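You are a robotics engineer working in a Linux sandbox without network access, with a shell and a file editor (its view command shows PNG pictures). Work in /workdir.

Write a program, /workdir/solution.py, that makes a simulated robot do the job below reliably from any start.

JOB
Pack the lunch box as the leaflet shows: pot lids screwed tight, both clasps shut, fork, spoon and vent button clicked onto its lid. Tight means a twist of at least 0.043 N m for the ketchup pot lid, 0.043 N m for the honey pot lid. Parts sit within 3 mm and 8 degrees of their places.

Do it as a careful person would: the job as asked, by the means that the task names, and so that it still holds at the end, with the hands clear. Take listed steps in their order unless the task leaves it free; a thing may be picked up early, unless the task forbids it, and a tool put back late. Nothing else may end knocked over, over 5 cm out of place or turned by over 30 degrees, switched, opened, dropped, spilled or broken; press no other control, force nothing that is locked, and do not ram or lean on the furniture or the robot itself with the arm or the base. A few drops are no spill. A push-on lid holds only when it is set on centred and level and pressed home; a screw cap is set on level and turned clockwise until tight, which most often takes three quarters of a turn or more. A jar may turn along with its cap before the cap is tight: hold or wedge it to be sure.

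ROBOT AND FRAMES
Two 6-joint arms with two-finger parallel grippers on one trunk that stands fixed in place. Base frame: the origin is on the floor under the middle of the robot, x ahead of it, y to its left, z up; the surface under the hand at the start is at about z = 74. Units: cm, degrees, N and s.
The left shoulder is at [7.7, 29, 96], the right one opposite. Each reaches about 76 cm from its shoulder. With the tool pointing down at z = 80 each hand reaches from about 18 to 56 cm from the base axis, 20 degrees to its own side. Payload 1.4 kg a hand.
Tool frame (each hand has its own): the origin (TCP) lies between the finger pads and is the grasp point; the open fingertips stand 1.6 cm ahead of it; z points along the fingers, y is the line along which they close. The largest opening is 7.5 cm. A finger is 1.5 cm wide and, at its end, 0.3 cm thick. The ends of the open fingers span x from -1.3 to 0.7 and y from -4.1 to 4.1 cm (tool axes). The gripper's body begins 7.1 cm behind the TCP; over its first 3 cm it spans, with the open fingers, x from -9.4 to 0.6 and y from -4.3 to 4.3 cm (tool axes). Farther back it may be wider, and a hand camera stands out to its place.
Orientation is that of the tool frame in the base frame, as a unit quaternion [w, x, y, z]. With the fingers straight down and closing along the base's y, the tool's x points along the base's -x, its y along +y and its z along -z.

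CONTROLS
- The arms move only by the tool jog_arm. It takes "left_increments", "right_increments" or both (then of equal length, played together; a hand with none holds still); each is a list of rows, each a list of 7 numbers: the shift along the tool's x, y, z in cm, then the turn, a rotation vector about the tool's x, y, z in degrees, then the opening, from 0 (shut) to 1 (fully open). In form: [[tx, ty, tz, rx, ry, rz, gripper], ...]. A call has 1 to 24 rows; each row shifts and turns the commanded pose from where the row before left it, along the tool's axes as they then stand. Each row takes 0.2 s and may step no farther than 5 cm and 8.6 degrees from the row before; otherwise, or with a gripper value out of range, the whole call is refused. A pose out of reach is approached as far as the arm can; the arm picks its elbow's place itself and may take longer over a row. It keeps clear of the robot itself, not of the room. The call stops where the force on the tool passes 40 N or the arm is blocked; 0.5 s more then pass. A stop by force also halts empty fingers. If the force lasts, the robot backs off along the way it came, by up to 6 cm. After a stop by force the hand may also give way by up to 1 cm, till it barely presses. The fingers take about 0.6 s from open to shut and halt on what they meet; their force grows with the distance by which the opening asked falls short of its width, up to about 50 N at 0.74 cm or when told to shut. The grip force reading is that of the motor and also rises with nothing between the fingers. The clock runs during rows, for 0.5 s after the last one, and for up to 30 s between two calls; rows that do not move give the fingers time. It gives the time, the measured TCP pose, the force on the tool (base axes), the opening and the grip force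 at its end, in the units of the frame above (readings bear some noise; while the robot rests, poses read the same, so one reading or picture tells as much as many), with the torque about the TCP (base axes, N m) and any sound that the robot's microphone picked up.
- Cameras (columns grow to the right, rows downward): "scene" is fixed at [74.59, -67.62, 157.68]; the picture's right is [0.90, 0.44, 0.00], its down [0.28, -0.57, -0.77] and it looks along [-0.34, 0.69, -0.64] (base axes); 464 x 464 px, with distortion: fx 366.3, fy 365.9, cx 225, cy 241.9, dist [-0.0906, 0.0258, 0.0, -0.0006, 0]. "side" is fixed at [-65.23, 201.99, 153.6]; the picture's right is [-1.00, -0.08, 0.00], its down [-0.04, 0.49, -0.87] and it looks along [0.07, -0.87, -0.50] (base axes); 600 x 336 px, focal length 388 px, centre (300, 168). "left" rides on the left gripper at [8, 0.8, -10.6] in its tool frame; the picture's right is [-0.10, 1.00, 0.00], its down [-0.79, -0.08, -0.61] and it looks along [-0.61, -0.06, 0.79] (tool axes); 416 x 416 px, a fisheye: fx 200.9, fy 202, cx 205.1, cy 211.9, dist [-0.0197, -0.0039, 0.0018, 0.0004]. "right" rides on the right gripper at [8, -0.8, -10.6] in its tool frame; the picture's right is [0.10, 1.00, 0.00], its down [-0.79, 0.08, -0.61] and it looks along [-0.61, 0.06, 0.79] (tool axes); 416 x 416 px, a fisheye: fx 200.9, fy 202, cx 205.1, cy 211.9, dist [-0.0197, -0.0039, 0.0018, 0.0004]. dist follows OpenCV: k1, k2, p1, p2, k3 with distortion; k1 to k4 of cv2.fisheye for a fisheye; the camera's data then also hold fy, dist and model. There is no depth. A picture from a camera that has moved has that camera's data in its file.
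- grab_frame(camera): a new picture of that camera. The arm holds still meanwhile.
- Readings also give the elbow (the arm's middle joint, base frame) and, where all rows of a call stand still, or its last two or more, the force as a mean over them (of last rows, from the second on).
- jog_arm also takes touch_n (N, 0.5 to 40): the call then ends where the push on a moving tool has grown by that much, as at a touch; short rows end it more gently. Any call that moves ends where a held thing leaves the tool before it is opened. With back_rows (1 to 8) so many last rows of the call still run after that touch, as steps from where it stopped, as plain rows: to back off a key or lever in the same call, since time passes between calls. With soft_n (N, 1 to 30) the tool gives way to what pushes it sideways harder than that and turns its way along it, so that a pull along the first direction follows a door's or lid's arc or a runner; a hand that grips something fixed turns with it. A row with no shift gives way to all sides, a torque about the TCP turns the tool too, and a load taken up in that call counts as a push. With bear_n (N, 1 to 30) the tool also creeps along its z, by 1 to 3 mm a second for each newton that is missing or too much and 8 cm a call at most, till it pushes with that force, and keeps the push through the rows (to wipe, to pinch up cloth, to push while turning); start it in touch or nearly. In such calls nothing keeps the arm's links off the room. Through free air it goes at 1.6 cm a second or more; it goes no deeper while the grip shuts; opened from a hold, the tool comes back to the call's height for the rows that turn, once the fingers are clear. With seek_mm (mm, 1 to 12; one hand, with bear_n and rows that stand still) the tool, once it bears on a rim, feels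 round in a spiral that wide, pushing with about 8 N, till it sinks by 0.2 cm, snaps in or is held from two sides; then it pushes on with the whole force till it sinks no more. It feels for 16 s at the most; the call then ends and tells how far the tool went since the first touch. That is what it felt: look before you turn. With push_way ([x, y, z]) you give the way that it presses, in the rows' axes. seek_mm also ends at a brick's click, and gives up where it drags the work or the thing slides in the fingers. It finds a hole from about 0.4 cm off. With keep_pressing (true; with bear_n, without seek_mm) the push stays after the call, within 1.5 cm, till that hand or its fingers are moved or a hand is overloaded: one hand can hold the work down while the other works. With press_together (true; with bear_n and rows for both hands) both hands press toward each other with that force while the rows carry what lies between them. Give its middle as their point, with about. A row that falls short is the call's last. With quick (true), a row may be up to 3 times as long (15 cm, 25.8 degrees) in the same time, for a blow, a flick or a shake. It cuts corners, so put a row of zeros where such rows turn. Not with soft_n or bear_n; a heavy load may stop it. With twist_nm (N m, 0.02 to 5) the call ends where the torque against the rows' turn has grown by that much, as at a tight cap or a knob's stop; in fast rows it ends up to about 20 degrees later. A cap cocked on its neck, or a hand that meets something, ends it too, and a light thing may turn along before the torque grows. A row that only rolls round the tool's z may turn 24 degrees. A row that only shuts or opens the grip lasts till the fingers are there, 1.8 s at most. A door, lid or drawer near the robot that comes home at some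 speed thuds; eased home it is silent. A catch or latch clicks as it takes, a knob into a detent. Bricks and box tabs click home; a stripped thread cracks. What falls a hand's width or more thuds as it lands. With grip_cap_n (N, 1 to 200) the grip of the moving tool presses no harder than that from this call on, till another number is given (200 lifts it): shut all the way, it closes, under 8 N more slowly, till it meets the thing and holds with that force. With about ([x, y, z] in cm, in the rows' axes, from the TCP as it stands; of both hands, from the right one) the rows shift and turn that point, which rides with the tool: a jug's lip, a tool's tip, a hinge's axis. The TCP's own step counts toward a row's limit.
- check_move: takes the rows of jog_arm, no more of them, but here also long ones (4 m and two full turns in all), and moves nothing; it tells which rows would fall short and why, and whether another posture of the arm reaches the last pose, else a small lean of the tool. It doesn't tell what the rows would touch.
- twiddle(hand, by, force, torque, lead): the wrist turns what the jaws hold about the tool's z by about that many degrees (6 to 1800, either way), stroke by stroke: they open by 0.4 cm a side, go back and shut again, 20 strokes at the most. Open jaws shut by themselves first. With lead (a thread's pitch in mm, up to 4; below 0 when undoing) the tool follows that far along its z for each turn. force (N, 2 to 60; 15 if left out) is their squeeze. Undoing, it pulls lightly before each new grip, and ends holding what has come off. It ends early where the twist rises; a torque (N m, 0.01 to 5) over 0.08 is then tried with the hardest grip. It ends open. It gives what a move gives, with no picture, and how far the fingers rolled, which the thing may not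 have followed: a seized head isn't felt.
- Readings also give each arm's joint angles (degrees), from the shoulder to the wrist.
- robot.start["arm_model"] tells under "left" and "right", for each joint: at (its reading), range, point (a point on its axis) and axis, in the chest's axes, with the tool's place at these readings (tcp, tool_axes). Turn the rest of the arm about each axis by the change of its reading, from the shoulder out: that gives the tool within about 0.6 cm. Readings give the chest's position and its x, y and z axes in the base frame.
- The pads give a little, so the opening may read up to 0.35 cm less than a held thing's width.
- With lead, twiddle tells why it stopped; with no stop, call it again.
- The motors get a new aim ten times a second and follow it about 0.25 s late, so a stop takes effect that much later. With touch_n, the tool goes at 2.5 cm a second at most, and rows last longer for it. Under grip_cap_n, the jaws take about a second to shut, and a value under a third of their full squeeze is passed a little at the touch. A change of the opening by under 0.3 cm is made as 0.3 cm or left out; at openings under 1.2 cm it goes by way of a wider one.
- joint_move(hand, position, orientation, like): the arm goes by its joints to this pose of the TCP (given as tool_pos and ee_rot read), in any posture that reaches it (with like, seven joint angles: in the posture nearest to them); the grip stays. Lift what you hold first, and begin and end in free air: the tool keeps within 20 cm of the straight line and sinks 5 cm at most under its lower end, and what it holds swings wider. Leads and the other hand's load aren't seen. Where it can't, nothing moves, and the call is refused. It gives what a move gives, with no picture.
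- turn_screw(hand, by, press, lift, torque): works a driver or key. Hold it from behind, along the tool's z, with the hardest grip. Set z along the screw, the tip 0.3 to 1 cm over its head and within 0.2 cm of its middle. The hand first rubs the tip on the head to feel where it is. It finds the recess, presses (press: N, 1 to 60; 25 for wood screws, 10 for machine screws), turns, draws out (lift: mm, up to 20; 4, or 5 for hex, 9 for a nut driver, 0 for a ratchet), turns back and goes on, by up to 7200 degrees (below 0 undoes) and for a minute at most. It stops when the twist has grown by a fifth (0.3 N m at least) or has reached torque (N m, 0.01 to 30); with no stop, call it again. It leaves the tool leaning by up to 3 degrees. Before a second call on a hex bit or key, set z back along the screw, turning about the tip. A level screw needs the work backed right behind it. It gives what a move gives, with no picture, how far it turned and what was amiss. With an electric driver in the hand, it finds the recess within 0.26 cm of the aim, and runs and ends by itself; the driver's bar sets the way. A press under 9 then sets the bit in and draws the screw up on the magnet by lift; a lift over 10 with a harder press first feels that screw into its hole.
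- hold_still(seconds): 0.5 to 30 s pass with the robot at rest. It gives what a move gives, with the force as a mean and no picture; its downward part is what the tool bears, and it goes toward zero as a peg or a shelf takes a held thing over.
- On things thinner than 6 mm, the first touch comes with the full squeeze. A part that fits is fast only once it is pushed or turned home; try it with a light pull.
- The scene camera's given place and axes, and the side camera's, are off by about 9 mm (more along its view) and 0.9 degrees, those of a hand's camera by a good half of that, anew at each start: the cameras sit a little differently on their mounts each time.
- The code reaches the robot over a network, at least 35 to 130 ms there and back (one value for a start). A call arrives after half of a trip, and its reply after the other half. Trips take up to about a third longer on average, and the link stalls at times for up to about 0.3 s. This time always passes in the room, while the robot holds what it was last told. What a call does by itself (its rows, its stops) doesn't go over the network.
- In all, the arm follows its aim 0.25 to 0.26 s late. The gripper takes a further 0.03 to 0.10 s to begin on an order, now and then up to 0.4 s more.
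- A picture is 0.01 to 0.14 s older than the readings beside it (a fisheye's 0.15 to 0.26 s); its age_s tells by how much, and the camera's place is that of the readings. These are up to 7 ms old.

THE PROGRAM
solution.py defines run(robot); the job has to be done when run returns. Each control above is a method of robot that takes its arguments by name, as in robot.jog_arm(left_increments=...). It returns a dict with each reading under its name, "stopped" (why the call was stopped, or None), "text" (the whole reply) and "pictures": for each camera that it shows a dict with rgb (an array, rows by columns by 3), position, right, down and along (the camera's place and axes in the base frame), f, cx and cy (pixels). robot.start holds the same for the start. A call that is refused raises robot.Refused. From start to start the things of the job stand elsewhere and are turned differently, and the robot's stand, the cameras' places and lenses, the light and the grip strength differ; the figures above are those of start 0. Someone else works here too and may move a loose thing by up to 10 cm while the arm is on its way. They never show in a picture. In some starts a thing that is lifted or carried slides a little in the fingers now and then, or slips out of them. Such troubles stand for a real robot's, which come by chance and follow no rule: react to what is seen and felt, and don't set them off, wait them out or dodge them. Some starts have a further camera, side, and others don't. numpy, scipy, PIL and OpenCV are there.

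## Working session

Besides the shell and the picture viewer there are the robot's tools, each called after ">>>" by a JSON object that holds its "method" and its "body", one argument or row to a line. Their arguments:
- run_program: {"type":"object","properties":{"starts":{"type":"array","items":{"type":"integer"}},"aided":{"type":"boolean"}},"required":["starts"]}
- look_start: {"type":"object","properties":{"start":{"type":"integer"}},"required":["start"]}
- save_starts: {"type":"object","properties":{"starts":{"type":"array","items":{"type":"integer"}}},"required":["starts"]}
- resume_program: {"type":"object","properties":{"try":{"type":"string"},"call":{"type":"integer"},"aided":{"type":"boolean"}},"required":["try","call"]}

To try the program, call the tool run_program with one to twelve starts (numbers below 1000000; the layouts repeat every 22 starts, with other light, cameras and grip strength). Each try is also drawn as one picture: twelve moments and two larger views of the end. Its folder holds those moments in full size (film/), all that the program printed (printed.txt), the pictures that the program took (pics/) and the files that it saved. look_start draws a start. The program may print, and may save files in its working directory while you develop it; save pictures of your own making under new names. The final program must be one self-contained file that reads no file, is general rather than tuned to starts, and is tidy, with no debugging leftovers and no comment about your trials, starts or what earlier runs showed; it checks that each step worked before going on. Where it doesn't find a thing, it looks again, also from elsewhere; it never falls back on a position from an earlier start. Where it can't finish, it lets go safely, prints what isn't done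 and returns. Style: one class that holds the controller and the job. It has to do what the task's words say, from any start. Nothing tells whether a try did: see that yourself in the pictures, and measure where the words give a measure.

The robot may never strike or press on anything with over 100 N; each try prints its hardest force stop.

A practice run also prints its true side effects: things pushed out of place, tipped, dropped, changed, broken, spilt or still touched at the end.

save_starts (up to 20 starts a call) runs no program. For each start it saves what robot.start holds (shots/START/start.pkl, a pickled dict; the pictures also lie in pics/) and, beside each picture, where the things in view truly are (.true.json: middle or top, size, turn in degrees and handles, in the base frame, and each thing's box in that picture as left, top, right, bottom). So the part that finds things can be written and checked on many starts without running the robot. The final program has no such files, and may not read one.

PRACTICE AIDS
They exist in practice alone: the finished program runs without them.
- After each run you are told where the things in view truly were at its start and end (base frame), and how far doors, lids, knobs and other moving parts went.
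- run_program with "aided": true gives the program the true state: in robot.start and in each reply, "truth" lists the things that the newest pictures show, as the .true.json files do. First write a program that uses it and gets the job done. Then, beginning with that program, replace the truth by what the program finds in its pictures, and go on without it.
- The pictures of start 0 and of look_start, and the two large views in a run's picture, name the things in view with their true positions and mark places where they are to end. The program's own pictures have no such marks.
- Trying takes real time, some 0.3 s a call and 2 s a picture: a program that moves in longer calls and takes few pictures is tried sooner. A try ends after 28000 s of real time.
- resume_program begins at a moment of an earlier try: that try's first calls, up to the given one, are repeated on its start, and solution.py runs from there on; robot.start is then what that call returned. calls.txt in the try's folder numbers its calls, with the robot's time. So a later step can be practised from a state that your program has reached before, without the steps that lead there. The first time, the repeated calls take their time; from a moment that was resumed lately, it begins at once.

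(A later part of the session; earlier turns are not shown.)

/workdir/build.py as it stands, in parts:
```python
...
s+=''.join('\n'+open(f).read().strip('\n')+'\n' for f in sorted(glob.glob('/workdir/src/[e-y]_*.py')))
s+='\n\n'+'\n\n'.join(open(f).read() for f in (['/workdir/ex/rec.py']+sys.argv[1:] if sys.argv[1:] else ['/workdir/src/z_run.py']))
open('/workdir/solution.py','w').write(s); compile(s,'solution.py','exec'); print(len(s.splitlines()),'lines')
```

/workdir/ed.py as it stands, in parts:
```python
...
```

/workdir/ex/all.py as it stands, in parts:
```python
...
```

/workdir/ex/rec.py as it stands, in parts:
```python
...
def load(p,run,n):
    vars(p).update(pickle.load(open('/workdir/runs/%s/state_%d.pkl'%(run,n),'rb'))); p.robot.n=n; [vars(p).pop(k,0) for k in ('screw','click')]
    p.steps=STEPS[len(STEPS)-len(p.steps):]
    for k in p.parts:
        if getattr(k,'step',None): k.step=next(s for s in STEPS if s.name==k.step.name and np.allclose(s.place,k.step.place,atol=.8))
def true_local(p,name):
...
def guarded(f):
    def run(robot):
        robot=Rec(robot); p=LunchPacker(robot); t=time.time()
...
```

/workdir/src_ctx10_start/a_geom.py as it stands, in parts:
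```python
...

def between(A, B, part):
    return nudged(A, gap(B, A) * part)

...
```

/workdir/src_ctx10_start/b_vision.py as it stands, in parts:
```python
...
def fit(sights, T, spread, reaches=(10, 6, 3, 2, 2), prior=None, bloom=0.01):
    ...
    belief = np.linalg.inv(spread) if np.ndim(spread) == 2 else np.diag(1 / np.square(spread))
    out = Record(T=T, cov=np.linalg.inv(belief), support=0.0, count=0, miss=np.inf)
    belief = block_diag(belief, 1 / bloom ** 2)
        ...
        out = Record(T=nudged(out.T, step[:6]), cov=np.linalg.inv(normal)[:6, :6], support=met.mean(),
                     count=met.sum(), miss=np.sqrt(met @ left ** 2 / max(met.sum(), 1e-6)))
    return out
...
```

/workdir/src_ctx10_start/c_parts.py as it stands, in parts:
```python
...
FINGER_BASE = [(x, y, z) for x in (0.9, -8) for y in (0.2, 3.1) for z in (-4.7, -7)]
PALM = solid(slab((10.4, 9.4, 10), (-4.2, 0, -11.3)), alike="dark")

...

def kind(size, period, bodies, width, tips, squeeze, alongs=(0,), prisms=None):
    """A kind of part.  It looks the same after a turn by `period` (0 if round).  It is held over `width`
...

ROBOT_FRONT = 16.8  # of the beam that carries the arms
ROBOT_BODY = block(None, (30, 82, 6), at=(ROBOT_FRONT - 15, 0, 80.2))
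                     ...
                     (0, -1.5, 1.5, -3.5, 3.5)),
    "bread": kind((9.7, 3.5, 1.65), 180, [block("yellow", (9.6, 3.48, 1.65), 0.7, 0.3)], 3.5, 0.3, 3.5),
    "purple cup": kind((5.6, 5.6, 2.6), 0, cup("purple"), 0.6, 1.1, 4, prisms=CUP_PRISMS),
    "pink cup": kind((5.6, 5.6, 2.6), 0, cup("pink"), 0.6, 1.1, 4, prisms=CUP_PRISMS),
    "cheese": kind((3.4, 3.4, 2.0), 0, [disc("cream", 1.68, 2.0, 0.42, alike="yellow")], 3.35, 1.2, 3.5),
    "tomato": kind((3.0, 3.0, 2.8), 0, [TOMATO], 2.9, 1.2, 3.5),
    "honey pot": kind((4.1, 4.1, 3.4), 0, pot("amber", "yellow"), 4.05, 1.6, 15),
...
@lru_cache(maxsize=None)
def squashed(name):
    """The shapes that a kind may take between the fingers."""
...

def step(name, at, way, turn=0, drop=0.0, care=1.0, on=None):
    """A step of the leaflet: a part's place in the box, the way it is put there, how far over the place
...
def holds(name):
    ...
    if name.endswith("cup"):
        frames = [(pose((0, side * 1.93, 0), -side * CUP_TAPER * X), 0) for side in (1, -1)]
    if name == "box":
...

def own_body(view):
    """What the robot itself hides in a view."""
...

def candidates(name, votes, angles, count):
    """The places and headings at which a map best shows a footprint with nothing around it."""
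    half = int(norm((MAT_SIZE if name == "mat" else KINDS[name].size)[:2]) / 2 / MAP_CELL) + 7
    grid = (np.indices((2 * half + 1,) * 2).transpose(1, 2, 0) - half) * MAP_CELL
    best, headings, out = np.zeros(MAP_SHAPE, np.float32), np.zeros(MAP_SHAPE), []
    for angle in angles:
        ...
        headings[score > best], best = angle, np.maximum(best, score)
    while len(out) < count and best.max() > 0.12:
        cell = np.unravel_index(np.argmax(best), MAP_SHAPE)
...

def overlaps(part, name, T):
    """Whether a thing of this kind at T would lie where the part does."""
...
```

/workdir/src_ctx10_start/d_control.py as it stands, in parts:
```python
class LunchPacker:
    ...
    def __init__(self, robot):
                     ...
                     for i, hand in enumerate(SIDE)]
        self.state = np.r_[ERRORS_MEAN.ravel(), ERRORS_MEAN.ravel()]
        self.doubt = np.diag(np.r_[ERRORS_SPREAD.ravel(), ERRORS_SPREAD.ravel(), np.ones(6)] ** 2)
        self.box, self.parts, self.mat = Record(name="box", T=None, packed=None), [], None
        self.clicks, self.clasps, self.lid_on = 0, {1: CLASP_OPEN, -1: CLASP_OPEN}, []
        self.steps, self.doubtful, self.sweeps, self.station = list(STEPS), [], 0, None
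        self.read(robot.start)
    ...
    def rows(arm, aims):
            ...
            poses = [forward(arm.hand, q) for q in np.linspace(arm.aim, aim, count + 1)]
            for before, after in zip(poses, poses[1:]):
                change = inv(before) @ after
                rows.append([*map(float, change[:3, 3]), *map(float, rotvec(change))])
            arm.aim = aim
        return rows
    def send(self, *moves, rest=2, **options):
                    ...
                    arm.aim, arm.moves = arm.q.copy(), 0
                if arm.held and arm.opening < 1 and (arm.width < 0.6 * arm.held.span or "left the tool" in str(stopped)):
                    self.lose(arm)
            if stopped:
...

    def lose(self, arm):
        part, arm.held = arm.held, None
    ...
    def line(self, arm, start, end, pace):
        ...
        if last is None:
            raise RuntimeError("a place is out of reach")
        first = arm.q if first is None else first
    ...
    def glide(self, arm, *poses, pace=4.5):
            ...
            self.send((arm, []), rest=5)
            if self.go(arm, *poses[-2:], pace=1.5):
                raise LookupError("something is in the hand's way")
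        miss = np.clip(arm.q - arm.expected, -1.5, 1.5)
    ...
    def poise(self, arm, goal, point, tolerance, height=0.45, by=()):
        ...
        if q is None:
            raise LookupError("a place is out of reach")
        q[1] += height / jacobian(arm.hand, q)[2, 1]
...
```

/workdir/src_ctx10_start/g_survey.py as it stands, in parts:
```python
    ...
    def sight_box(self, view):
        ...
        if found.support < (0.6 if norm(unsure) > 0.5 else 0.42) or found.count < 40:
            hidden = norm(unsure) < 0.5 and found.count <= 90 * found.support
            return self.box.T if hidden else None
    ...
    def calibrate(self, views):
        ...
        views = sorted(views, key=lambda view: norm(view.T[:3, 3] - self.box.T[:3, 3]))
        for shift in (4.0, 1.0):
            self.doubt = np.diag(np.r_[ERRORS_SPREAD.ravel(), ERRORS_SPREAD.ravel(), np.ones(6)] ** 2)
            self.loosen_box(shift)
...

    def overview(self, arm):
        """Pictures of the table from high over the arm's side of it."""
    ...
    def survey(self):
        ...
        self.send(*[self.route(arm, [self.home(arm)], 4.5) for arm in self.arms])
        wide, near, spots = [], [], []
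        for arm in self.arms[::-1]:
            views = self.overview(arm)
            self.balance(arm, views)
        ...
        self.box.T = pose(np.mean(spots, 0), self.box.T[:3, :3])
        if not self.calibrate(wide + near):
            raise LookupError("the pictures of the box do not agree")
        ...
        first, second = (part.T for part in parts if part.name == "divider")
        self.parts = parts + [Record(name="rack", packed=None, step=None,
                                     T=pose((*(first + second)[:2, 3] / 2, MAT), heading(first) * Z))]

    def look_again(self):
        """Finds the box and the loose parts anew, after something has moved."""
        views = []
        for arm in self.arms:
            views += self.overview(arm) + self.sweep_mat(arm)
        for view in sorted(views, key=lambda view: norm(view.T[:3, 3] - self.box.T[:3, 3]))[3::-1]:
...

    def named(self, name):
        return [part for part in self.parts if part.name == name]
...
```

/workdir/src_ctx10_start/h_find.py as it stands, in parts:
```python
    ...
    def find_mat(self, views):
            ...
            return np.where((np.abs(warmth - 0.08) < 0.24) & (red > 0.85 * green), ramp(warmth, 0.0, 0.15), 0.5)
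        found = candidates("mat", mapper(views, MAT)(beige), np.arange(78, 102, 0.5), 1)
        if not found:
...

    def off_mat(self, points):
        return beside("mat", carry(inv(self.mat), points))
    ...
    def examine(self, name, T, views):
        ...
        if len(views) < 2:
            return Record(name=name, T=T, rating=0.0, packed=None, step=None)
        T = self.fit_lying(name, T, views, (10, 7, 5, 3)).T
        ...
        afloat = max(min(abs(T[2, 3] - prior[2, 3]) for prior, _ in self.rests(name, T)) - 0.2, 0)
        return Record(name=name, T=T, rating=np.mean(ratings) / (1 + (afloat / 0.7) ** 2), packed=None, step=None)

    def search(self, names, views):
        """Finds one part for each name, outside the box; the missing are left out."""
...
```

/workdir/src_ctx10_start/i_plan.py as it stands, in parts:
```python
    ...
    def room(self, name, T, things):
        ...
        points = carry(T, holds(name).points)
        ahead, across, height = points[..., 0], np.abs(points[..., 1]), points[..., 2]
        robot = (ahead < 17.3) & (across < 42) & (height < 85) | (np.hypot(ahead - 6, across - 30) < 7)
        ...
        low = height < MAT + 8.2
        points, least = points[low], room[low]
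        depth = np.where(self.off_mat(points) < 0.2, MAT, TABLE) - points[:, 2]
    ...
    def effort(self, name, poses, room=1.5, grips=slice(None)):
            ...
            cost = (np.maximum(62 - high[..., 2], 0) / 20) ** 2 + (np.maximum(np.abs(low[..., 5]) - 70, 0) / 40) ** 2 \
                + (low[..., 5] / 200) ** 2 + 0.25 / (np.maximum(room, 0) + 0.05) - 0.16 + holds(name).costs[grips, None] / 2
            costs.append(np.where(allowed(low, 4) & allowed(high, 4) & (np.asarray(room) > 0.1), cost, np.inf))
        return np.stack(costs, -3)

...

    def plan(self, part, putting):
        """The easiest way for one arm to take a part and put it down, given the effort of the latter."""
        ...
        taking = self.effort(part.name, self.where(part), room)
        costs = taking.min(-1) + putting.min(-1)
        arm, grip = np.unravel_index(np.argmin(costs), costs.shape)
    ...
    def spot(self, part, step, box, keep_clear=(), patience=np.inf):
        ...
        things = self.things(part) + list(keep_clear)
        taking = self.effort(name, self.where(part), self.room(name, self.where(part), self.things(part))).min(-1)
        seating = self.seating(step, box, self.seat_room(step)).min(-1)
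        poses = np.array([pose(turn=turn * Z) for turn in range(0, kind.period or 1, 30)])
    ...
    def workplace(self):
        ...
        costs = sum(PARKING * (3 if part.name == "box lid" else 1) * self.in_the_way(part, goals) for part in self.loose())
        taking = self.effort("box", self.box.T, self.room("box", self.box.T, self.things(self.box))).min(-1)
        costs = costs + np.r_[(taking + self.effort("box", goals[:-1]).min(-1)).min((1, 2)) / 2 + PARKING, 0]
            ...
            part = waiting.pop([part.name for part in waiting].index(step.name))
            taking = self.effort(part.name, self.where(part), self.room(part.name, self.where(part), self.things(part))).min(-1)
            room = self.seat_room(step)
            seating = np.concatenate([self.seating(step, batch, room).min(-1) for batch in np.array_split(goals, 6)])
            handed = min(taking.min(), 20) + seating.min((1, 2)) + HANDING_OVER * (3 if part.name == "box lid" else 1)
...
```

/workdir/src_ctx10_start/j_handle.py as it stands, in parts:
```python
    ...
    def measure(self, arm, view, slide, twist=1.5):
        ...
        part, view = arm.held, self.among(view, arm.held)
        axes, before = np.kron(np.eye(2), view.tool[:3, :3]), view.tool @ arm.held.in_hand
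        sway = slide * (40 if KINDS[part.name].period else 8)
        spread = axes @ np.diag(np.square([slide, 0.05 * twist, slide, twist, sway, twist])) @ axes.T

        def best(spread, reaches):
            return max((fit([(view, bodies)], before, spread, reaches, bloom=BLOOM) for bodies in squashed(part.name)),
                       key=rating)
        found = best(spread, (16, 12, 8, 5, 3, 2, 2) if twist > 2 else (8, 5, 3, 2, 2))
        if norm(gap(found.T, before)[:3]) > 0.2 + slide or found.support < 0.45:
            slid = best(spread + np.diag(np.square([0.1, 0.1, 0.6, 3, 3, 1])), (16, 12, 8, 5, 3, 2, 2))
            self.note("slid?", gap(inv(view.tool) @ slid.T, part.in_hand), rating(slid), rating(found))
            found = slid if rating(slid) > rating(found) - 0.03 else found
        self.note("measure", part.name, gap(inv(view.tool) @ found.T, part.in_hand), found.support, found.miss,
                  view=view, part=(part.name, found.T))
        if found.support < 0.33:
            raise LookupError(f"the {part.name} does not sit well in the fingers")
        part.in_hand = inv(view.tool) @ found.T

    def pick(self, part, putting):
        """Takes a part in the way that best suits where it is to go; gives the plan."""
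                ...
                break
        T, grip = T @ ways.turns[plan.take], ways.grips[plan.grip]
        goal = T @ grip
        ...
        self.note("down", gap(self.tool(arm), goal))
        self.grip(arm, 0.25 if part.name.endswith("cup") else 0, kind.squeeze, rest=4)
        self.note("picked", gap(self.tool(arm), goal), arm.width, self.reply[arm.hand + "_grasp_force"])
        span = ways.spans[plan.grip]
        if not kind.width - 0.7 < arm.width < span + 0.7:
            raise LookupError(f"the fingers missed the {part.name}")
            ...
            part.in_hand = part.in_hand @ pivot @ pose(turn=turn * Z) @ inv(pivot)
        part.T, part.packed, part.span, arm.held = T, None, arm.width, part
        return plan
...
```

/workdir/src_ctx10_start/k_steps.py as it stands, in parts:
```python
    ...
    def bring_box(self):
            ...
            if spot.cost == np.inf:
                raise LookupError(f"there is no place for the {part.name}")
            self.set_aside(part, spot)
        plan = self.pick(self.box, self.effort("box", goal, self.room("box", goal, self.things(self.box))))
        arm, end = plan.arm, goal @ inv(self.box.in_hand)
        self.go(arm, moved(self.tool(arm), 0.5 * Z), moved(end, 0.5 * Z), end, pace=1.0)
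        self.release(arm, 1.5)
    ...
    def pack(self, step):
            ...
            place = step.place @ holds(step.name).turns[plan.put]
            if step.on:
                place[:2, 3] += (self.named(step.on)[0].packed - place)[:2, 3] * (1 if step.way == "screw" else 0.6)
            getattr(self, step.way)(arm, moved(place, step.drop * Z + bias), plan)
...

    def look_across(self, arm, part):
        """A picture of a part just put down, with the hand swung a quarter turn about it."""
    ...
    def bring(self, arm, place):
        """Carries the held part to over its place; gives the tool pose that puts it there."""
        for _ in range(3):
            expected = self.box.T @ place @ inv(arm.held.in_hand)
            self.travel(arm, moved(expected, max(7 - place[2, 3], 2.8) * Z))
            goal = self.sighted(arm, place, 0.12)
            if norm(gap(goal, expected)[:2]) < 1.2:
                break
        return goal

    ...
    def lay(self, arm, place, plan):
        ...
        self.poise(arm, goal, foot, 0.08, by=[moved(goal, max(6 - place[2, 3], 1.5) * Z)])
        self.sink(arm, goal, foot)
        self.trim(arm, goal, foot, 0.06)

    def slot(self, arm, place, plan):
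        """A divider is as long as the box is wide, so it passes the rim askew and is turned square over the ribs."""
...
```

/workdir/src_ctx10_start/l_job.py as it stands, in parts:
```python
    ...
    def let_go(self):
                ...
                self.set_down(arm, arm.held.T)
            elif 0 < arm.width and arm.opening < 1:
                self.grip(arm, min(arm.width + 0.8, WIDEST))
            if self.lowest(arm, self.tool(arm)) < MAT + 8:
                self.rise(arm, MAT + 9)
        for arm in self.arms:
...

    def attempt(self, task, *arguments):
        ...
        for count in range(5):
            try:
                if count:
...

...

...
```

```bash
cd /workdir && cat > /tmp/fix1.py <<'E'
import sys; sys.path.insert(0,'/workdir')
from ed import *
# ---- kinds: position-limited grips
cut('c_parts','def kind(size','ROBOT_FRONT =','''def kind(size, period, bodies, width, tips, squeeze, alongs=(0,), prisms=None, shut=0.0):
    """A kind of part.  It looks the same after a turn by `period` (0 if round).  It is held over `width`
    at one of the places `alongs`, with the fingertips `tips` above its foot and a force of `squeeze` at most;
    on soft things the fingers close no farther than `shut`."""
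    corner = size[0] / 2 if period == 0 else min(size[1] / 2, 0.6)
    return Record(size=np.array(size), corner=corner, period=period, bodies=bodies, colour=bodies[0].colour, width=width,
                  tips=tips, squeeze=squeeze, shut=shut, alongs=alongs, prisms=prisms or [prism(size, corner)])


''')
sub('c_parts','0.7, 0.3)], 3.5, 0.3, 3.5),','0.7, 0.3)], 3.5, 0.3, 4, shut=3.1),')
sub('c_parts','0.6, 1.1, 4, prisms=CUP_PRISMS),','0.6, 1.1, 200, prisms=CUP_PRISMS, shut=0.3),',0)
sub('c_parts','3.35, 1.2, 3.5),','3.35, 1.2, 4, shut=3.12),')
sub('c_parts','[TOMATO], 2.9, 1.2, 3.5),','[TOMATO], 2.9, 1.2, 4, shut=2.73),')
cut('c_parts','def squashed(name):','def step(','''def squashed(name, side):
    """The shapes that a kind may take between the fingers; a cup gives toward the side that it is held by."""
    shares = {"bread": (1, 0.93, 0.86, 0.79), "cup": (1, 0.92, 0.84, 0.76, 0.68)}.get(name.split()[-1], ())
    pivot = 2.3 * side * Y
    return [[solid((body.points - pivot) * (1, share, 1) + pivot, body.colour) for body in KINDS[name].bodies]
            for share in shares] or [KINDS[name].bodies]


''')
sub('c_parts','pose((0, side * 1.93, 0), -side','pose((-0.2, side * 1.93, 0), -side')
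# ---- keep-out
sub('c_parts','''def own_body(view):''','''def berth(tools):
    """How far the hand stays from the space that the robot keeps free round its beam and its shoulders."""
    ahead, across, height = np.moveaxis(carry_all(tools, HAND_BALLS[:, :3]), -1, 0)
    beam = np.stack([ahead - 16.5, np.abs(across) - 43.3, height - 85.5], -1)
    shoulder = np.stack([np.hypot(ahead - 6, np.abs(across) - 30) - 5.5, height - 103], -1)
    return (np.minimum(norm(np.maximum(beam, 0)), norm(np.maximum(shoulder, 0))) - HAND_BALLS[:, 3]).min(-1)


def own_body(view):''')
sub('c_parts','''PALM = solid''','''HAND_BALLS = np.array([(7.9, 0, -11.9, 1.9), (-3.2, 0, -5.85, 6.3), (-6.6, 0, -7.4, 6.2), (-2, 0, -0.3, 4.2),
                       (-2.6, 0, -20.2, 4.7)])  # middles and radii
PALM = solid''')
cut('i_plan','        ahead, across, height = points','        points, least =','''        room, low = np.full(points.shape[:-1], 1.5), points[..., 2] < MAT + 8.2
''')
sub('i_plan','''        for arm in self.arms:
            low, high''','''        clear = berth(tools)
        common = 0.25 / (np.maximum(room, 0) + 0.05) - 0.16 + holds(name).costs[grips, None] / 2 \\
            + (np.maximum(1.5 - clear, 0) / 1.2) ** 2
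        common = np.where((np.asarray(room) > 0.1) & (clear > -1), common, np.inf)
        for arm in self.arms:
            low, high''')
cut('i_plan','                + (low[..., 5] / 200)','        return np.stack(costs','''                + (low[..., 5] / 200) ** 2
            costs.append(np.where(allowed(low, 4) & allowed(high, 4), cost + common, np.inf))
''')
cut('i_plan','    def plan(self, part, putting):','        costs = taking.min','''    def taking(self, part):
        """The effort of each hold of a part where it lies, and the room that the hand has there."""
        room = self.room(part.name, self.where(part), self.things(part))
        effort = self.effort(part.name, self.where(part), room)
        for hold in part.refused:
            effort[hold] = np.inf
        return effort, room

    def plan(self, part, putting):
        """The easiest way for one arm to take a part and put it down, given the effort of the latter."""
        taking, room = self.taking(part)
''')
sub('i_plan','''        taking = self.effort(name, self.where(part), self.room(name, self.where(part), self.things(part))).min(-1)
''','''        taking = self.taking(part)[0].min(-1)
''')
sub('i_plan','''self.effort("box", self.box.T, self.room("box", self.box.T, self.things(self.box))).min(-1)''','self.taking(self.box)[0].min(-1)')
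sub('i_plan','''            taking = self.effort(part.name, self.where(part), self.room(part.name, self.where(part), self.things(part))).min(-1)
            room = self.seat_room(step)
''','''            taking, room = self.taking(part)[0].min(-1), self.seat_room(step)
''')
sub('c_parts','''def step(name, at''','''def thing(name, T, rating=0.0):
    """A thing on the table.  Once it is in the box, `packed` is its pose there; `refused` lists the holds of it
    that the robot does not allow."""
    return Record(name=name, T=T, rating=rating, packed=None, step=None, refused=[])


def step(name, at''')
sub('d_control','Record(name="box", T=None, packed=None)','thing("box", None)')
sub('h_find','Record(name=name, T=T, rating=0.0, packed=None, step=None)','thing(name, T)')
sub('h_find','Record(name=name, T=T, rating=np.mean(ratings) / (1 + (afloat / 0.7) ** 2), packed=None, step=None)','thing(name, T, np.mean(ratings) / (1 + (afloat / 0.7) ** 2))')
cut('g_survey','        self.parts = parts + [Record','    def look_again','''        self.parts = parts + [thing("rack", pose((*(first + second)[:2, 3] / 2, MAT), heading(first) * Z))]

''')
# rows
sub('a_geom','''def between(A, B, part):''','''def increment(A, B):
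    """The shift and the turn from A to B, in A's own axes."""
    change = inv(A) @ B
    return [*map(float, change[:3, 3]), *map(float, rotvec(change))]


def between(A, B, part):''')
cut('d_control','            for before, after in zip(poses','            arm.aim = aim','''            rows += map(increment, poses, poses[1:])
''')
cut('d_control','                if arm.held and arm.opening < 1','                    self.lose','''                if arm.held and arm.opening <= KINDS[arm.held.name].shut \\
                        and (arm.width < 0.6 * arm.held.span or "left the tool" in str(stopped)):
''')
sub('d_control','''            if self.go(arm, *poses[-2:], pace=1.5):
''','''            if self.go(arm, *poses[-2:], pace=1.5) and norm(gap(self.tool(arm), poses[-1])[:3]) > 2:
''')
sub('d_control','raise LookupError("a place is out of reach")','raise RuntimeError("a place is out of reach")')
sub('k_steps','raise LookupError("a place is out of reach")','raise RuntimeError("a place is out of reach")')
sub('d_control','''    def lose(self, arm):''','''    def too_near(self, arm, poses):
        """Whether the robot would hold the hand back from its own body on the way through these true poses."""
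        poses = [forward(arm.hand, arm.aim)] + [forward(arm.hand, rough_joints(arm.hand, T, self.errors(arm))) for T in poses]
        rows = [row + [arm.opening / WIDEST] for row in map(increment, poses, poses[1:])]
        return "robot's body" in self.robot.check_move(**{arm.hand + "_increments": rows})["text"]

    def lose(self, arm):''')
# ---- pick
cut('j_handle','    def pick(self, part, putting):','        T, grip = T @ ways.turns','''    def allowed_plan(self, part, putting):
        """The easiest plan whose hold the robot allows."""
        for _ in range(60):
            plan = self.plan(part, putting)
            if plan.cost == np.inf:
                break
            goal = self.where(part) @ holds(part.name).tools[plan.grip, plan.take]
            if berth(goal) > 4 or not self.too_near(plan.arm, [moved(goal, HOVER * Z), goal, moved(goal, -0.5 * X)]):
                return plan
            self.note("refused", part.name, berth(goal))
            part.refused.append((plan.side, plan.grip, plan.take))
        raise RuntimeError(f"the {part.name} is out of reach")

    def approach(self, part, putting):
        """Plans how to take a part and looks at it from over there, until plan and picture agree."""
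        ways = holds(part.name)
        for _ in range(4):
            plan, before = self.allowed_plan(part, putting), self.where(part)
            self.note("PLAN", part.name, plan.arm.hand, plan.cost, 180 - lean(ways.grips[plan.grip]), plan.room)
            self.use(plan.arm)
            plan.arm.opening = min(ways.spans[plan.grip] + 0.2 + 1.1 * plan.room, WIDEST)
            view = self.look_from(plan.arm, moved(before @ ways.tools[plan.grip, plan.take], HOVER * Z))
            if part is self.box:
                self.seen_box(view)
            else:
                self.locate(part, view)
            effort, room = self.taking(part)
            if norm(gap(self.where(part), before)[:3]) < 2 and room[plan.grip, plan.take] > 0.5 * plan.room \\
                    and effort[plan.side, plan.grip, plan.take] < np.inf:
                break
        return plan

    def pick(self, part, putting):
        """Takes a part in the way that best suits where it is to go; gives the plan."""
        kind, ways, plan = KINDS[part.name], holds(part.name), self.approach(part, putting)
        arm, T = plan.arm, self.where(part)
''')
sub('j_handle','self.grip(arm, 0.25 if part.name.endswith("cup") else 0, kind.squeeze, rest=4)','self.grip(arm, kind.shut, kind.squeeze, rest=8 if kind.shut else 4)')
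sub('j_handle','if not kind.width - 0.7 < arm.width < span + 0.7:','if not kind.width - 0.7 < arm.width < span + 0.7 or self.reply[arm.hand + "_grasp_force"] < 0.7:')
sub('j_handle','part.T, part.packed, part.span, arm.held = T, None, arm.width, part','part.T, part.packed, part.span, part.refused, arm.held = T, None, arm.width, [], part')
# ---- measure
cut('j_handle','        axes, before = np.kron','        self.note("measure"','''        axes, before = np.kron(np.eye(2), view.tool[:3, :3]), view.tool @ arm.held.in_hand
        leeway = np.array([slide, 0.05 * twist, slide, twist, slide * (40 if KINDS[part.name].period else 8), twist])
        spread = axes @ np.diag(leeway ** 2) @ axes.T
        shapes = squashed(part.name, np.sign(inv(part.in_hand)[1, 3]) * part.name.endswith("cup"))

        def best(starts, spread, reaches):
            return max((fit([(view, bodies)], start, spread, reaches, before, BLOOM)
                        for bodies in shapes for start in starts), key=rating)
        found = best([before], spread, (16, 12, 8, 5, 3, 2, 2) if twist > 2 else (8, 5, 3, 2, 2))
        change = gap(found.T, before)
        plain = norm(change[:3]) > 0.2 + slide or found.support < 0.45
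        if plain or found.support < 0.8 or np.abs(axes.T @ change / leeway).max() > 1.8:
            slid = best([moved(before, -drop * Z) for drop in (0, 0.6, 1.2)],
                        spread + np.diag(np.square([0.1, 0.1, 0.6, 3, 3, 1])), (12, 8, 5, 3, 2, 2))
            self.note("slid?", gap(inv(view.tool) @ slid.T, part.in_hand), rating(slid), rating(found))
            found = slid if rating(slid) > rating(found) + (-0.03 if plain else 0.1) else found
''')
# ---- pack
cut('k_steps','            if step.on:\n','    def look_across','''            aim = moved(place, step.drop * Z + bias)
            if step.on:
                aim[:2, 3] += (self.named(step.on)[0].packed - place)[:2, 3] * (1 if step.way == "screw" else 0.5)
            getattr(self, step.way)(arm, aim, plan)
            self.note("put", self.astray(arm, moved(aim, -step.drop * Z)), arm.q[2], plan.room)
            self.release(arm, plan.room)
            part.packed = moved(aim, -step.drop * Z - bias)
            self.rise(arm, MAT + max(7.5, place[2, 3] + 5))
            fault = self.fault(part, place, self.inspect(part, self.look(arm), self.look_across(arm, part)))
            if fault < 1 or not tries_left or step.on or self.plan(part, self.seating(step, self.box.T, self.seat_room(step))).cost > 30:
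                break
            if step.way == "lay":
                bias[:2] -= 0.5 * np.clip((part.packed - place)[:2, 3], -0.4, 0.4)
        self.steps.pop(0)
        if fault > 1.4:
            self.doubtful.append(step.name)
        if step.way == "cover":
            self.lid_on = [solid(carry(step.place, body.points), body.colour) for body in [LID_PLATE] + LID_BODIES[1:]]

    def fault(self, part, place, support):
        """How badly a packed part is seen to sit; below 1 if it is well in its place."""
        kind, way = KINDS[part.name], part.step.way
        point = pose(kind.size[2] * (1 if way == "slot" else 0.5) * Z)
        miss = gap(part.packed @ point, place @ point)
        if way == "slot":  # the ribs hold it exactly, if it is between them at all
            fault = max(abs(miss[0]) / 0.5, abs(miss[2]) / 0.6, abs(miss[5]) / 4, (1 - support) / 0.4)
            part.packed = place if fault < 1 else part.packed
        else:
            fault = max(norm(miss[:2]) / 0.21, abs(miss[2]) / 0.3, norm(miss[3:5]) / (0.8 if way == "cover" else 6),
                        abs(miss[5]) / 5 * (kind.period > 0), (1 - support) / 0.6)
        self.note("END", part.name, fault, miss, *true_local(self, part.name))
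        return fault

''')
cut('k_steps','''        self.sink(arm, goal, foot)
        self.trim(arm, goal, foot, 0.06)''','    def slot(','''        for _ in range(3):
            self.sink(arm, goal, foot)
            self.trim(arm, goal, foot, 0.06)
            if self.above(arm, goal, foot) < 0.15:
                break

''')
sub('k_steps','''        arm, end = plan.arm, goal @ inv(self.box.in_hand)
''','''        if any(self.in_the_way(part, goal[None])[0] for part in self.loose()):
            raise RuntimeError("the box's way is no longer clear")
        arm, end = plan.arm, goal @ inv(self.box.in_hand)
''')
sub('k_steps','raise LookupError(f"there is no place','raise RuntimeError(f"there is no place')
# ---- fit: number of outline points
sub('b_vision','support=0.0, count=0, miss=np.inf)','support=0.0, count=0, length=0, miss=np.inf)')
sub('b_vision','count=met.sum(), miss=','count=met.sum(), length=len(met), miss=')
sub('g_survey','hidden = norm(unsure) < 0.5 and found.count <= 90 * found.support','hidden = norm(unsure) < 0.5 and found.length <= 90')
# ---- job
cut('l_job','            elif 0 < arm.width','            if self.lowest','''            else:
                self.grip(arm, min(arm.width + 0.8, WIDEST))
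''')
E
python /tmp/fix1.py && grep -n "def calibrate" -A 14 src/g_survey.py | head -3; cat t_sv.py t_b1.py | head -60
```

```text
49:    def calibrate(self, views):
50-        """Learns the arms' errors from views of the box, the nearest first."""
51-        views = sorted(views, key=lambda view: norm(view.T[:3, 3] - self.box.T[:3, 3]))
from replay import *
for run in sys.argv[1:]:
    p=player('runs/'+run); V=[]; old=p.look
    def look(arm): V.append(old(arm)); return V[-1]
    p.look=look; p.search=lambda *a:[]
    try: p.survey()
    except LookupError as e: print(run,str(e)[:20],end=' ')
    o=[]
    for v in V:
        f=fit([(p.placed(v),p.box_bodies())],p.box.T,p.box_doubt(v)[1],(5,3,2,2)); o.append('%d/%d'%(f.support*100,f.count/max(f.support,.01)))
    print(' '.join(o))
from dev2 import *
import re,glob
def noted(d):
    f=open(d+'/views.pkl','rb')
    while True:
        try: x=pickle.load(f)
        except EOFError: return
        yield x
def mk(d):
    pic=dict(d['pic']); pic['rgb']=cv2.imdecode(pic['rgb'],1); v=make_view(pic,d['T'],d['gains']); v.tool=d['tool']; v.width=d['width']; v.blockers=own_body(v)
    if d['held']: v.blockers+=[(b,d['tool']@d['held'][1]) for b in KINDS[d['held'][0]].bodies]
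    return v
if __name__=='__main__':
  for run in sorted(glob.glob('runs/%03d_start*'%int(sys.argv[1]))):
    for d in noted(run):
        m=re.search(r'inspect.*\(np.float32\(([\d.]+)\), np.float32\(([\d.]+)',d['line'])
        if not m or float(m[1])>.85 or re.search('box lid|button|spoon|fork',d['line']): continue
        v=mk(d); B=d['things'][0][1]; bodies=[BOX_SHELL]+BOX_LUGS+clasp(1,CLASP_OPEN)+clasp(-1,CLASP_OPEN)
        f=fit([(v,bodies)],B,(.5,.5,.3,1,1,1.5),(10,7,5,3,2,2))
        print(run[-8:],d['line'][:28],m[1][:4],m[2][:3],'free %.2f %d'%(f.support,f.count),np.round(gap(f.T,B),2))
```

```bash
cd /workdir && cat > /tmp/fix2.py <<'E'
import sys; sys.path.insert(0,'/workdir')
from ed import *
cut('h_find','    def search(self, names, views):',None,'''    def sightings(self, names, views, known):
        """All that may be a part of one of these names, apart from the known things."""
        level, found = None, []
        for name in sorted(set(names), key=lambda name: KINDS[name].size[2]):
            kind = KINDS[name]
            if level != round(0.7 * kind.size[2]):
                level = round(0.7 * kind.size[2])
                average = mapper(views, MAT + level)
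            votes = average(lambda view: tint(view, kind.colour))
            others = [other for other in known if (name, other.name) != ("divider", "rack")]
            for T in candidates(name, votes, range(0, 180 if kind.period else 1, 5), 1 + 3 * names.count(name) + 2 * (len(known) > 1)):
                if self.off_mat(T[:3, 3]) < 16 and not any(overlaps(other, name, T) for other in others):
                    found += [self.examine(name, self.rests(name, T)[0][0] @ pose(turn=turn * Z), views)
                              for turn in ((0, 180) if kind.period == 360 else (0,))]
        return found

    def search(self, parts, views):
        """Finds the parts outside the box, for choice where they were or near there; gives the missing ones."""
        for view in views:
            self.placed(view).blockers.append((BOX_SHELL, self.box.T))
        known, wanted, found = [self.box] + self.named("rack"), [], []
        for part in parts:
            if part.T is not None:
                found.append(self.examine(part.name, part.T, views))
                if found[-1].rating > 0.6 and norm(gap(found[-1].T, part.T)[:2]) < 2:
                    part.T = found.pop().T
                    known.append(part)
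                    continue
            wanted.append(part)
        spots = []
        for seen in sorted(found + self.sightings([part.name for part in wanted], views, known), key=lambda seen: -seen.rating):
            spot = next((spot for spot in spots if overlaps(next(iter(spot.values())), seen.name, seen.T)), None)
            if spot is None:
                spots.append({seen.name: seen})
            else:
                spot.setdefault(seen.name, seen)

        def likelihood(part, spot):
            seen = spot.get(part.name)
            if seen is None or part.T is None:
                return seen.rating if seen else 0
            return seen.rating * (0.8 - 0.3 * ramp(norm(gap(seen.T, part.T)[:2]), 12, 25))
        ratings = np.reshape([likelihood(part, spot) for part in wanted for spot in spots], (len(wanted), len(spots)))
        matches = {i: k for i, k in zip(*linear_sum_assignment(-ratings)) if ratings[i, k] > 0.25}
        for i, k in matches.items():
            self.note("found", wanted[i].name, spots[k][wanted[i].name].T[:3, 3], spots[k][wanted[i].name].rating)
            wanted[i].T, wanted[i].refused = spots[k][wanted[i].name].T, []
        return [part for i, part in enumerate(wanted) if i not in matches]
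''')
cut('g_survey','        if not self.calibrate(wide + near):','    def named(','''        if not self.calibrate(wide + near) or self.box_moved(wide + near):
            raise LookupError("the pictures of the box do not agree")
        self.find_mat(wide + near)
        if self.ring_end(wide + near) < 0:
            self.box.T = self.box.T @ pose(turn=180 * Z)
        near = self.sweep_mat(self.arms[0]) + self.sweep_mat(self.arms[1])
        if self.box_moved(near):
            raise LookupError("the box has been moved")
        parts = [thing(step.name, None) for step in STEPS]
        missing = self.search(parts, wide + near)
        if missing:
            raise LookupError("not to be seen: " + ", ".join(part.name for part in missing))
        first, second = (part.T for part in parts if part.name == "divider")
        self.parts = parts + [thing("rack", pose((*(first + second)[:2, 3] / 2, MAT), heading(first) * Z))]

    def look_again(self):
        """Finds the box and the loose parts anew, after something has moved."""
        views = []
        for arm in self.arms:
            views += self.overview(arm) + self.sweep_mat(arm)
        for view in sorted(views, key=lambda view: norm(view.T[:3, 3] - self.box.T[:3, 3]))[3::-1]:
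            self.seen_box(view)
        for part in self.search([part for part in self.loose() if part.name != "rack"], views):
            self.note("missing", part.name, part.T[:3, 3])
            local = inv(self.box.T) @ part.T
            if part.step and beside("box", local[:3, 3]) < 0:
                part.packed = pose((*local[:2, 3], part.step.place[2, 3]), heading(local) * Z)

''')
sub('g_survey','''        for shift in (4.0, 1.0):
''','''        self.state = np.r_[ERRORS_MEAN.ravel(), ERRORS_MEAN.ravel()]
        for shift in (4.0, 1.0):
''')
sub('g_survey','''    def overview(self, arm):''','''    def box_moved(self, views):
        """Whether some view shows the box elsewhere than the others; the more surveys it takes, the more leniently."""
        fits = [fit([(self.placed(view), self.box_bodies())], self.box.T, self.box_doubt(view)[1], (5, 3, 2, 2)) for view in views]
        self.note("agree", *["%d/%d" % (found.support * 100, found.length) for found in fits])
        return any(found.length > 60 and found.support < 0.6 - 0.13 * self.surveys for found in fits)

    def overview(self, arm):''')
sub('g_survey','''        wide, near, spots = [], [], []
''','''        wide, near, spots = [], [], []
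        self.surveys += 1
''')
sub('d_control','self.steps, self.doubtful, self.sweeps, self.station = list(STEPS), [], 0, None','self.steps, self.doubtful, self.station, self.surveys, self.sweeps = list(STEPS), [], None, 0, 0')
cut('l_job','    def attempt(','    def run(','''    def attempt(self, task, *arguments):
        """Does a task, starting afresh after each mishap; tells whether it got done.

        A LookupError means that a thing is not where it is thought to be, which calls for a look round.
        """
        lost = False
        for count in range(6):
            try:
                if count:
                    self.let_go()
                if self.parts and (lost or count > 1):
                    self.look_again()
                task(*arguments)
                return True
            except (LookupError, RuntimeError, self.robot.Refused) as trouble:
                print(f"Trying again: {trouble}.")
                self.note("TROUBLE", trouble, where(trouble))
                lost = isinstance(trouble, LookupError)
        return False

''')
sub('ex/rec.py',"        if getattr(k,'step',None):","        vars(k).setdefault('refused',[])\n        if getattr(k,'step',None):")
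sub('ex/rec.py',"    p.steps=STEPS[len","    vars(p.box).setdefault('refused',[])\n    p.steps=STEPS[len")
sub('./t_p2.py',"for k in p.parts: k.step=None","for k in p.parts+[p.box]: k.step=None; k.refused=[]")
E
python /tmp/fix2.py && ./build.py ex/all.py && cat > t_s10.py <<'E'
"""replays a logged survey and compares with the truth"""
from replay import *
import replay
for run in sys.argv[1:]:
    p=player('runs/'+run); N=[]; type(p).note=lambda self,*a,**k:N.append(a); t=time.time()
    for k in range(3):
        try: p.survey(); break
        except LookupError as e: print(run,e,[a[1:] for a in N if a[0]=='agree'][-1])
        except Exception as e: print(run,'EXC',repr(e)); break
    print(run,'%.0fs'%(time.time()-t),'min agree',[min(int(x.split('/')[0]) for x in a[1:] if int(x.split('/')[1])>60) for a in N if a[0]=='agree'],' '.join('%s %.2f'%(a[1],a[3]) for a in N[-17:] if a[0]=='found' and a[3]<.65))
E
(python t_s10.py 038_start0 038_start1 038_start2 & python t_s10.py 038_start4 038_start5 038_start6; wait) 2>&1 | cut -c1-400
```

```text
2197 lines
Traceback (most recent call last):
  File "/workdir/t_s10.py", line 5, in <module>
    p=player('runs/'+run); N=[]; type(p).note=lambda self,*a,**k:N.append(a); t=time.time()
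  File "/workdir/replay.py", line 18, in player
    r=Play(run,n); p=packer(None,r); type(p).note=lambda self,*a,**k:print(*a) if VERB else None
  File "/workdir/replay.py", line 7, in __init__
    s.run=run; s.C=loadcalls(run); s.start=s.C[0][2]; s.n=n; s.truth=None
                   ~~~~~~~~~^^^^^
  File "/workdir/dev2.py", line 36, in loadcalls
    f=open(f'{run}/calls.pkl','rb'); out=[]
FileNotFoundError: [Errno 2] No such file or directory: 'runs/038_start0/calls.pkl'
038_start4 the pictures of the box do not agree ('41/132', '13/115', '2/176', '1/202', '0/84', '89/132', '82/115', '97/172', '86/200', '97/120', '0/275', '80/309', '97/217', '81/199', '91/265', '92/305', '96/218', '92/209')
038_start4 EXC AssertionError()
038_start4 3s min agree [0] 
038_start5 19s min agree [75, 59] 
038_start6 the pictures of the box do not agree ('80/113', '69/150', '86/195', '93/216', '93/153', '82/132', '84/106', '94/154', '87/191', '100/104', '91/266', '83/307', '96/223', '81/189', '97/269', '4/269', '1/208', '3/156')
038_start6 EXC AssertionError()
038_start6 3s min agree [1] 
```

```bash
cd /workdir && ls -d runs/038* runs/037* && grep -H "TROUBLE" runs/037_start2/log.txt runs/038_start2/log.txt 2>/dev/null | cut -c1-200 | head; (python t_s10.py 038_start1 038_start7 & python t_s10.py 037_start2 038_start8; wait) 2>&1 | cut -c1-400
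```

```text
runs/037_start0
runs/037_start1
runs/037_start2
runs/037_start4
runs/037_start5
runs/037_start6
runs/038_start1
runs/038_start4
runs/038_start5
runs/038_start6
runs/038_start7
runs/038_start8
runs/037_start2/log.txt:#66 TROUBLE not to be seen: honey pot lid survey:1208 < attempt:1993
runs/037_start2/log.txt:#131 TROUBLE not to be seen: honey pot survey:1208 < attempt:1993
runs/037_start2/log.txt:#504 TROUBLE the divider is not in its place inspect:1584 < pack:1763 < attempt:1993
runs/037_start2/log.txt:#553 TROUBLE the divider is not in its place inspect:1584 < locate:1559 < pick:1635 < fetch:1740 < pack:1753
runs/037_start2/log.txt:#603 TROUBLE the divider is not in its place inspect:1584 < locate:1559 < pick:1635 < fetch:1740 < pack:1753
runs/037_start2/log.txt:#653 TROUBLE the divider is not in its place inspect:1584 < locate:1559 < pick:1635 < fetch:1740 < pack:1753
runs/037_start2/log.txt:#703 TROUBLE the divider is not in its place inspect:1584 < locate:1559 < pick:1635 < fetch:1740 < pack:1753
038_start1 23s min agree [80, 77] 
038_start7 23s min agree [81, 79] 
037_start2 not to be seen: honey pot lid ('85/130', '84/163', '93/167', '95/112', '85/92', '79/61', '77/104', '67/192', '88/295', '98/93', '89/107', '77/87')
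037_start2 not to be seen: honey pot ('80/17', '90/161', '88/206', '83/40', '68/107', '77/87', '0/0', '68/136', '88/266', '94/186', '91/116', '0/0')
037_start2 not to be seen: cheese ('72/106', '88/163', '84/211', '95/122', '89/127', '65/71', '77/163', '69/245', '79/293', '97/206', '90/102', '78/127')
037_start2 66s min agree [78, 67, 77, 68, 79, 65] 
038_start8 21s min agree [71, 75] 
```

```bash
cd /workdir && cat > t_s11.py <<'E'
"""replays a logged survey; lists the sightings near the given true things"""
from replay import *
run=sys.argv[1]; p=player('runs/'+run); S=[]; old=p.sightings; V=[]
def sg(n,v,k): V[:]=v; S[:]=old(n,v,k); return list(S)
p.sightings=sg
s=int(run.split('start')[1]); tr={}
for f in glob.glob(f'shots/{s%22}/pics/*.true.json'):
    j=json.load(open(f)); j=j if isinstance(j,list) else j.get('things',j)
    for t in j: tr[t['name']]=t
for k in range(int(sys.argv[2])):
    try: p.survey()
    except LookupError as e: print(e)
    for n,t in tr.items():
        if any(w in n for w in sys.argv[3:]):
            c=np.array(t['centre']); print('  ',n,c,t.get('tilt'),'|',' ; '.join('%s %.2f d%.1f l%.0f'%(x.name,x.rating,norm(x.T[:2,3]-c[:2]),lean(x.T)) for x in S if norm(x.T[:2,3]-c[:2])<3))
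pickle.dump(([dict(pic=v.picture,T=v.T,tool=v.tool,width=v.width,gains=v.gains) for v in V],p.mat,p.box.T),open('v/sv.pkl','wb'))
E
python t_s11.py 037_start2 3 honey cheese 2>&1 | cut -c1-300
```

```text
not to be seen: honey pot lid
   round cheese [ 52.7 -29.6  75.8] 0 | cheese 0.83 d0.6 l0
   honey pot [34.7  0.1 76.5] 0 | honey pot lid 0.56 d0.3 l16 ; bread 0.16 d2.2 l19 ; honey pot 0.89 d0.6 l0
   honey pot lid [36.  23.8 75. ] 13 | 
not to be seen: honey pot
   round cheese [ 52.7 -29.6  75.8] 0 | cheese 0.88 d0.5 l0
   honey pot [34.7  0.1 76.5] 0 | honey pot lid 0.63 d0.5 l0 ; bread 0.20 d2.9 l17 ; honey pot 0.80 d0.6 l4
   honey pot lid [36.  23.8 75. ] 13 | 
not to be seen: cheese
   round cheese [ 52.7 -29.6  75.8] 0 | 
   honey pot [34.7  0.1 76.5] 0 | honey pot lid 0.61 d0.5 l0 ; bread 0.14 d2.3 l0 ; honey pot 0.83 d0.5 l4
   honey pot lid [36.  23.8 75. ] 13 | honey pot lid 0.89 d0.4 l13
```

```bash
cd /workdir && cat > /tmp/fix3.py <<'E'
import sys; sys.path.insert(0,'/workdir')
from ed import *
sub('c_parts','''def candidates(name, votes, angles, count):
    """The places and headings at which a map best shows a footprint with nothing around it."""''','''def candidates(name, votes, angles):
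    """Yields the poses at which a map shows a footprint with nothing around it, the best first."""''')
sub('c_parts','best, headings, out = np.zeros(MAP_SHAPE, np.float32), np.zeros(MAP_SHAPE), []','best, headings = np.zeros(MAP_SHAPE, np.float32), np.zeros(MAP_SHAPE)')
cut('c_parts','    while len(out) < count and best','def overlaps','''    while best.max() > 0.12:
        cell = np.unravel_index(np.argmax(best), MAP_SHAPE)
        yield pose((*cell_places(cell), MAT), headings[cell] * Z)
        cv2.circle(best, tuple(map(int, cell[::-1])), 10, 0, -1)


''')
cut('h_find','        found = candidates("mat"','    def off_mat','''        self.mat = next(candidates("mat", mapper(views, MAT)(beige), np.arange(78, 102, 0.5)), None)
        if self.mat is None:
            raise LookupError("the mat is not to be seen")

''')
cut('h_find','            for T in candidates(name, votes','        return found','''            places = [T for T in candidates(name, votes, range(0, 180 if kind.period else 1, 5))
                      if self.off_mat(T[:3, 3]) < 16 and not any(overlaps(other, name, T) for other in others)]
            found += [self.examine(name, self.rests(name, T)[0][0] @ pose(turn=turn * Z), views)
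                      for T in places[:12 if kind.colour in ("yellow", "cream", "amber") else 3 + 2 * names.count(name)]
                      for turn in ((0, 180) if kind.period == 360 else (0,))]
''')
sub('h_find','''        matches = {i: k for i, k in zip(*linear_sum_assignment(-ratings)) if ratings[i, k] > 0.25}''','''        ratings[ratings < 0.27] = 0
        matches = {i: k for i, k in zip(*linear_sum_assignment(-ratings)) if ratings[i, k]}''')
E
python /tmp/fix3.py; (python t_s11.py 037_start2 1 honey cheese; python t_s10.py 038_start1 038_start5 ) 2>&1 | cut -c1-300 & (python t_p2.py 0 1 2 3 4 5 6 7 8 9 10 2>&1 | cut -c1-220); wait
```

```text
   round cheese [ 52.7 -29.6  75.8] 0 | cheese 0.83 d0.6 l0
   honey pot [34.7  0.1 76.5] 0 | honey pot lid 0.56 d0.3 l16 ; bread 0.16 d2.2 l19 ; bread 0.20 d2.8 l18 ; bread 0.18 d2.9 l18 ; bread 0.13 d2.4 l0 ; cheese 0.24 d0.7 l22 ; cheese 0.27 d0.3 l0 ; honey pot 0.89 d0.6 l0 ; honey pot 0.90 d0.6 l0 ; honey pot 0.82 d0.6 l0
   honey pot lid [36.  23.8 75. ] 13 | honey pot lid 0.83 d0.4 l14 ; bread 0.10 d2.5 l0 ; cheese 0.41 d0.7 l25
038_start1 28s min agree [80, 77] 
038_start5 32s min agree [75, 59] 
0 51,2>40,2,-66 spoon 0 fork 1 pink  1 tomat 1 box l0.1 | kepl>6 t8 32/34 1
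1 55,-9>43,-8,-102 spoon 1 fork 2 chees 2 box r0.3 | icp>10 bol:5 t16 39/51 39/42 2
2 59,-15>44,-12,-78 spoon 2 fork 3 pink  1 honey 1 box r0.5 | icp>13 hopl>6 bol>11 t17 50/64 51/62 2
3 49,-8>40,-4,-78 spoon 1 fork 2 box r0.2 | icp>11 kepl:4 t9 30/34 1
4 53,3>40,0,-78 spoon 0 fork 2 honey 1 ketch 2 tomat 1 box l0.3 | t9 31/34 1
5 54,-16>43,-12,114 spoon 2 fork 2 chees 2 box r0.3 | bol>7 t16 32/124 33/31 2
6 54,-4>40,2,-78 spoon 1 fork 1 honey 2 ketch 3 box r0.6 | icp:5 t10 32/37 1
7 55,-7>42,-8,114 spoon 1 fork 3 honey 1 chees 2 box r0.6 | icp:5 bol>11 t13 40/43 1
8 55,-13>42,-2,-78 spoon 1 fork 4 honey 1 ketch 5 box r0.2 | icp>7 kepl:6 t12 40/51 1
9 52,-10>40,-6,102 spoon 1 fork 2 chees 2 vent  1 box r0.2 | t10 26/26 1
10 55,-6>40,-4,-90 spoon 1 fork 2 chees 1 vent  1 box r0.3 | t11 28/31 1
```

```bash
cd /workdir && (python t_p2.py 11 12 13 14 15 2>&1 | cut -c1-220) & (cd /workdir; python t_p2.py 16 17 18 19 20 21 2>&1 | cut -c1-220); wait
```

```text
11 55,-4>40,-4,-90 fork 3 pink  1 honey 2 ketch 2 vent  1 box r0.6 | icp>7 kepl:4 sp>5 t12 40/48 1
12 50,-5>40,-2,-66 spoon 0 fork 2 vent  3 box r0.2 | kep>5 t8 32/33 1
13 52,1>40,2,-102 spoon 0 fork 1 tomat 1 box l0.6 | icp:4 br:4 kepl>6 t8 36/36 1
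14 55,3>43,0,-66 spoon 0 fork 1 tomat 2 box l0.9 | icp:4 t9 35/34 1
15 55,-4>40,2,-90 spoon 1 fork 1 pink  1 ketch 3 honey 2 vent  2 box r0.8 | icp>11 t12 41/54 1
16 53,-9>40,-6,-90 spoon 1 fork 2 pink  1 ketch 4 vent  1 box r0.2 | t12 28/35 1
17 55,0>43,0,66 spoon 2 fork 1 vent  1 box r1.6 | icp>23 t15 41/58 41/50 2
18 54,3>40,-4,-114 spoon 1 fork 3 purpl 2 pink  3 ketch 1 tomat 1 box l0.8 | t11 36/45 1
19 55,9>43,4,-66 spoon 1 fork 1 purpl 2 pink  1 ketch 3 tomat 2 box l0.2 | icp:4 t37 39/143 40/144 41/338 41/255 6
20 54,1>42,0,-66 spoon 1 fork 2 pink  1 ketch 4 box l0.9 | icp:4 t10 33/37 1
21 50,0>40,0,90 spoon 2 fork 1 chees 1 box l0.2 | t9 27/26 1
```

```bash
cd /workdir && ./build.py ex/all.py && free -m | head -2
```

```text
2197 lines
               total        used        free      shared  buff/cache   available
Mem:            3984         357        3368          13         490        3627
```

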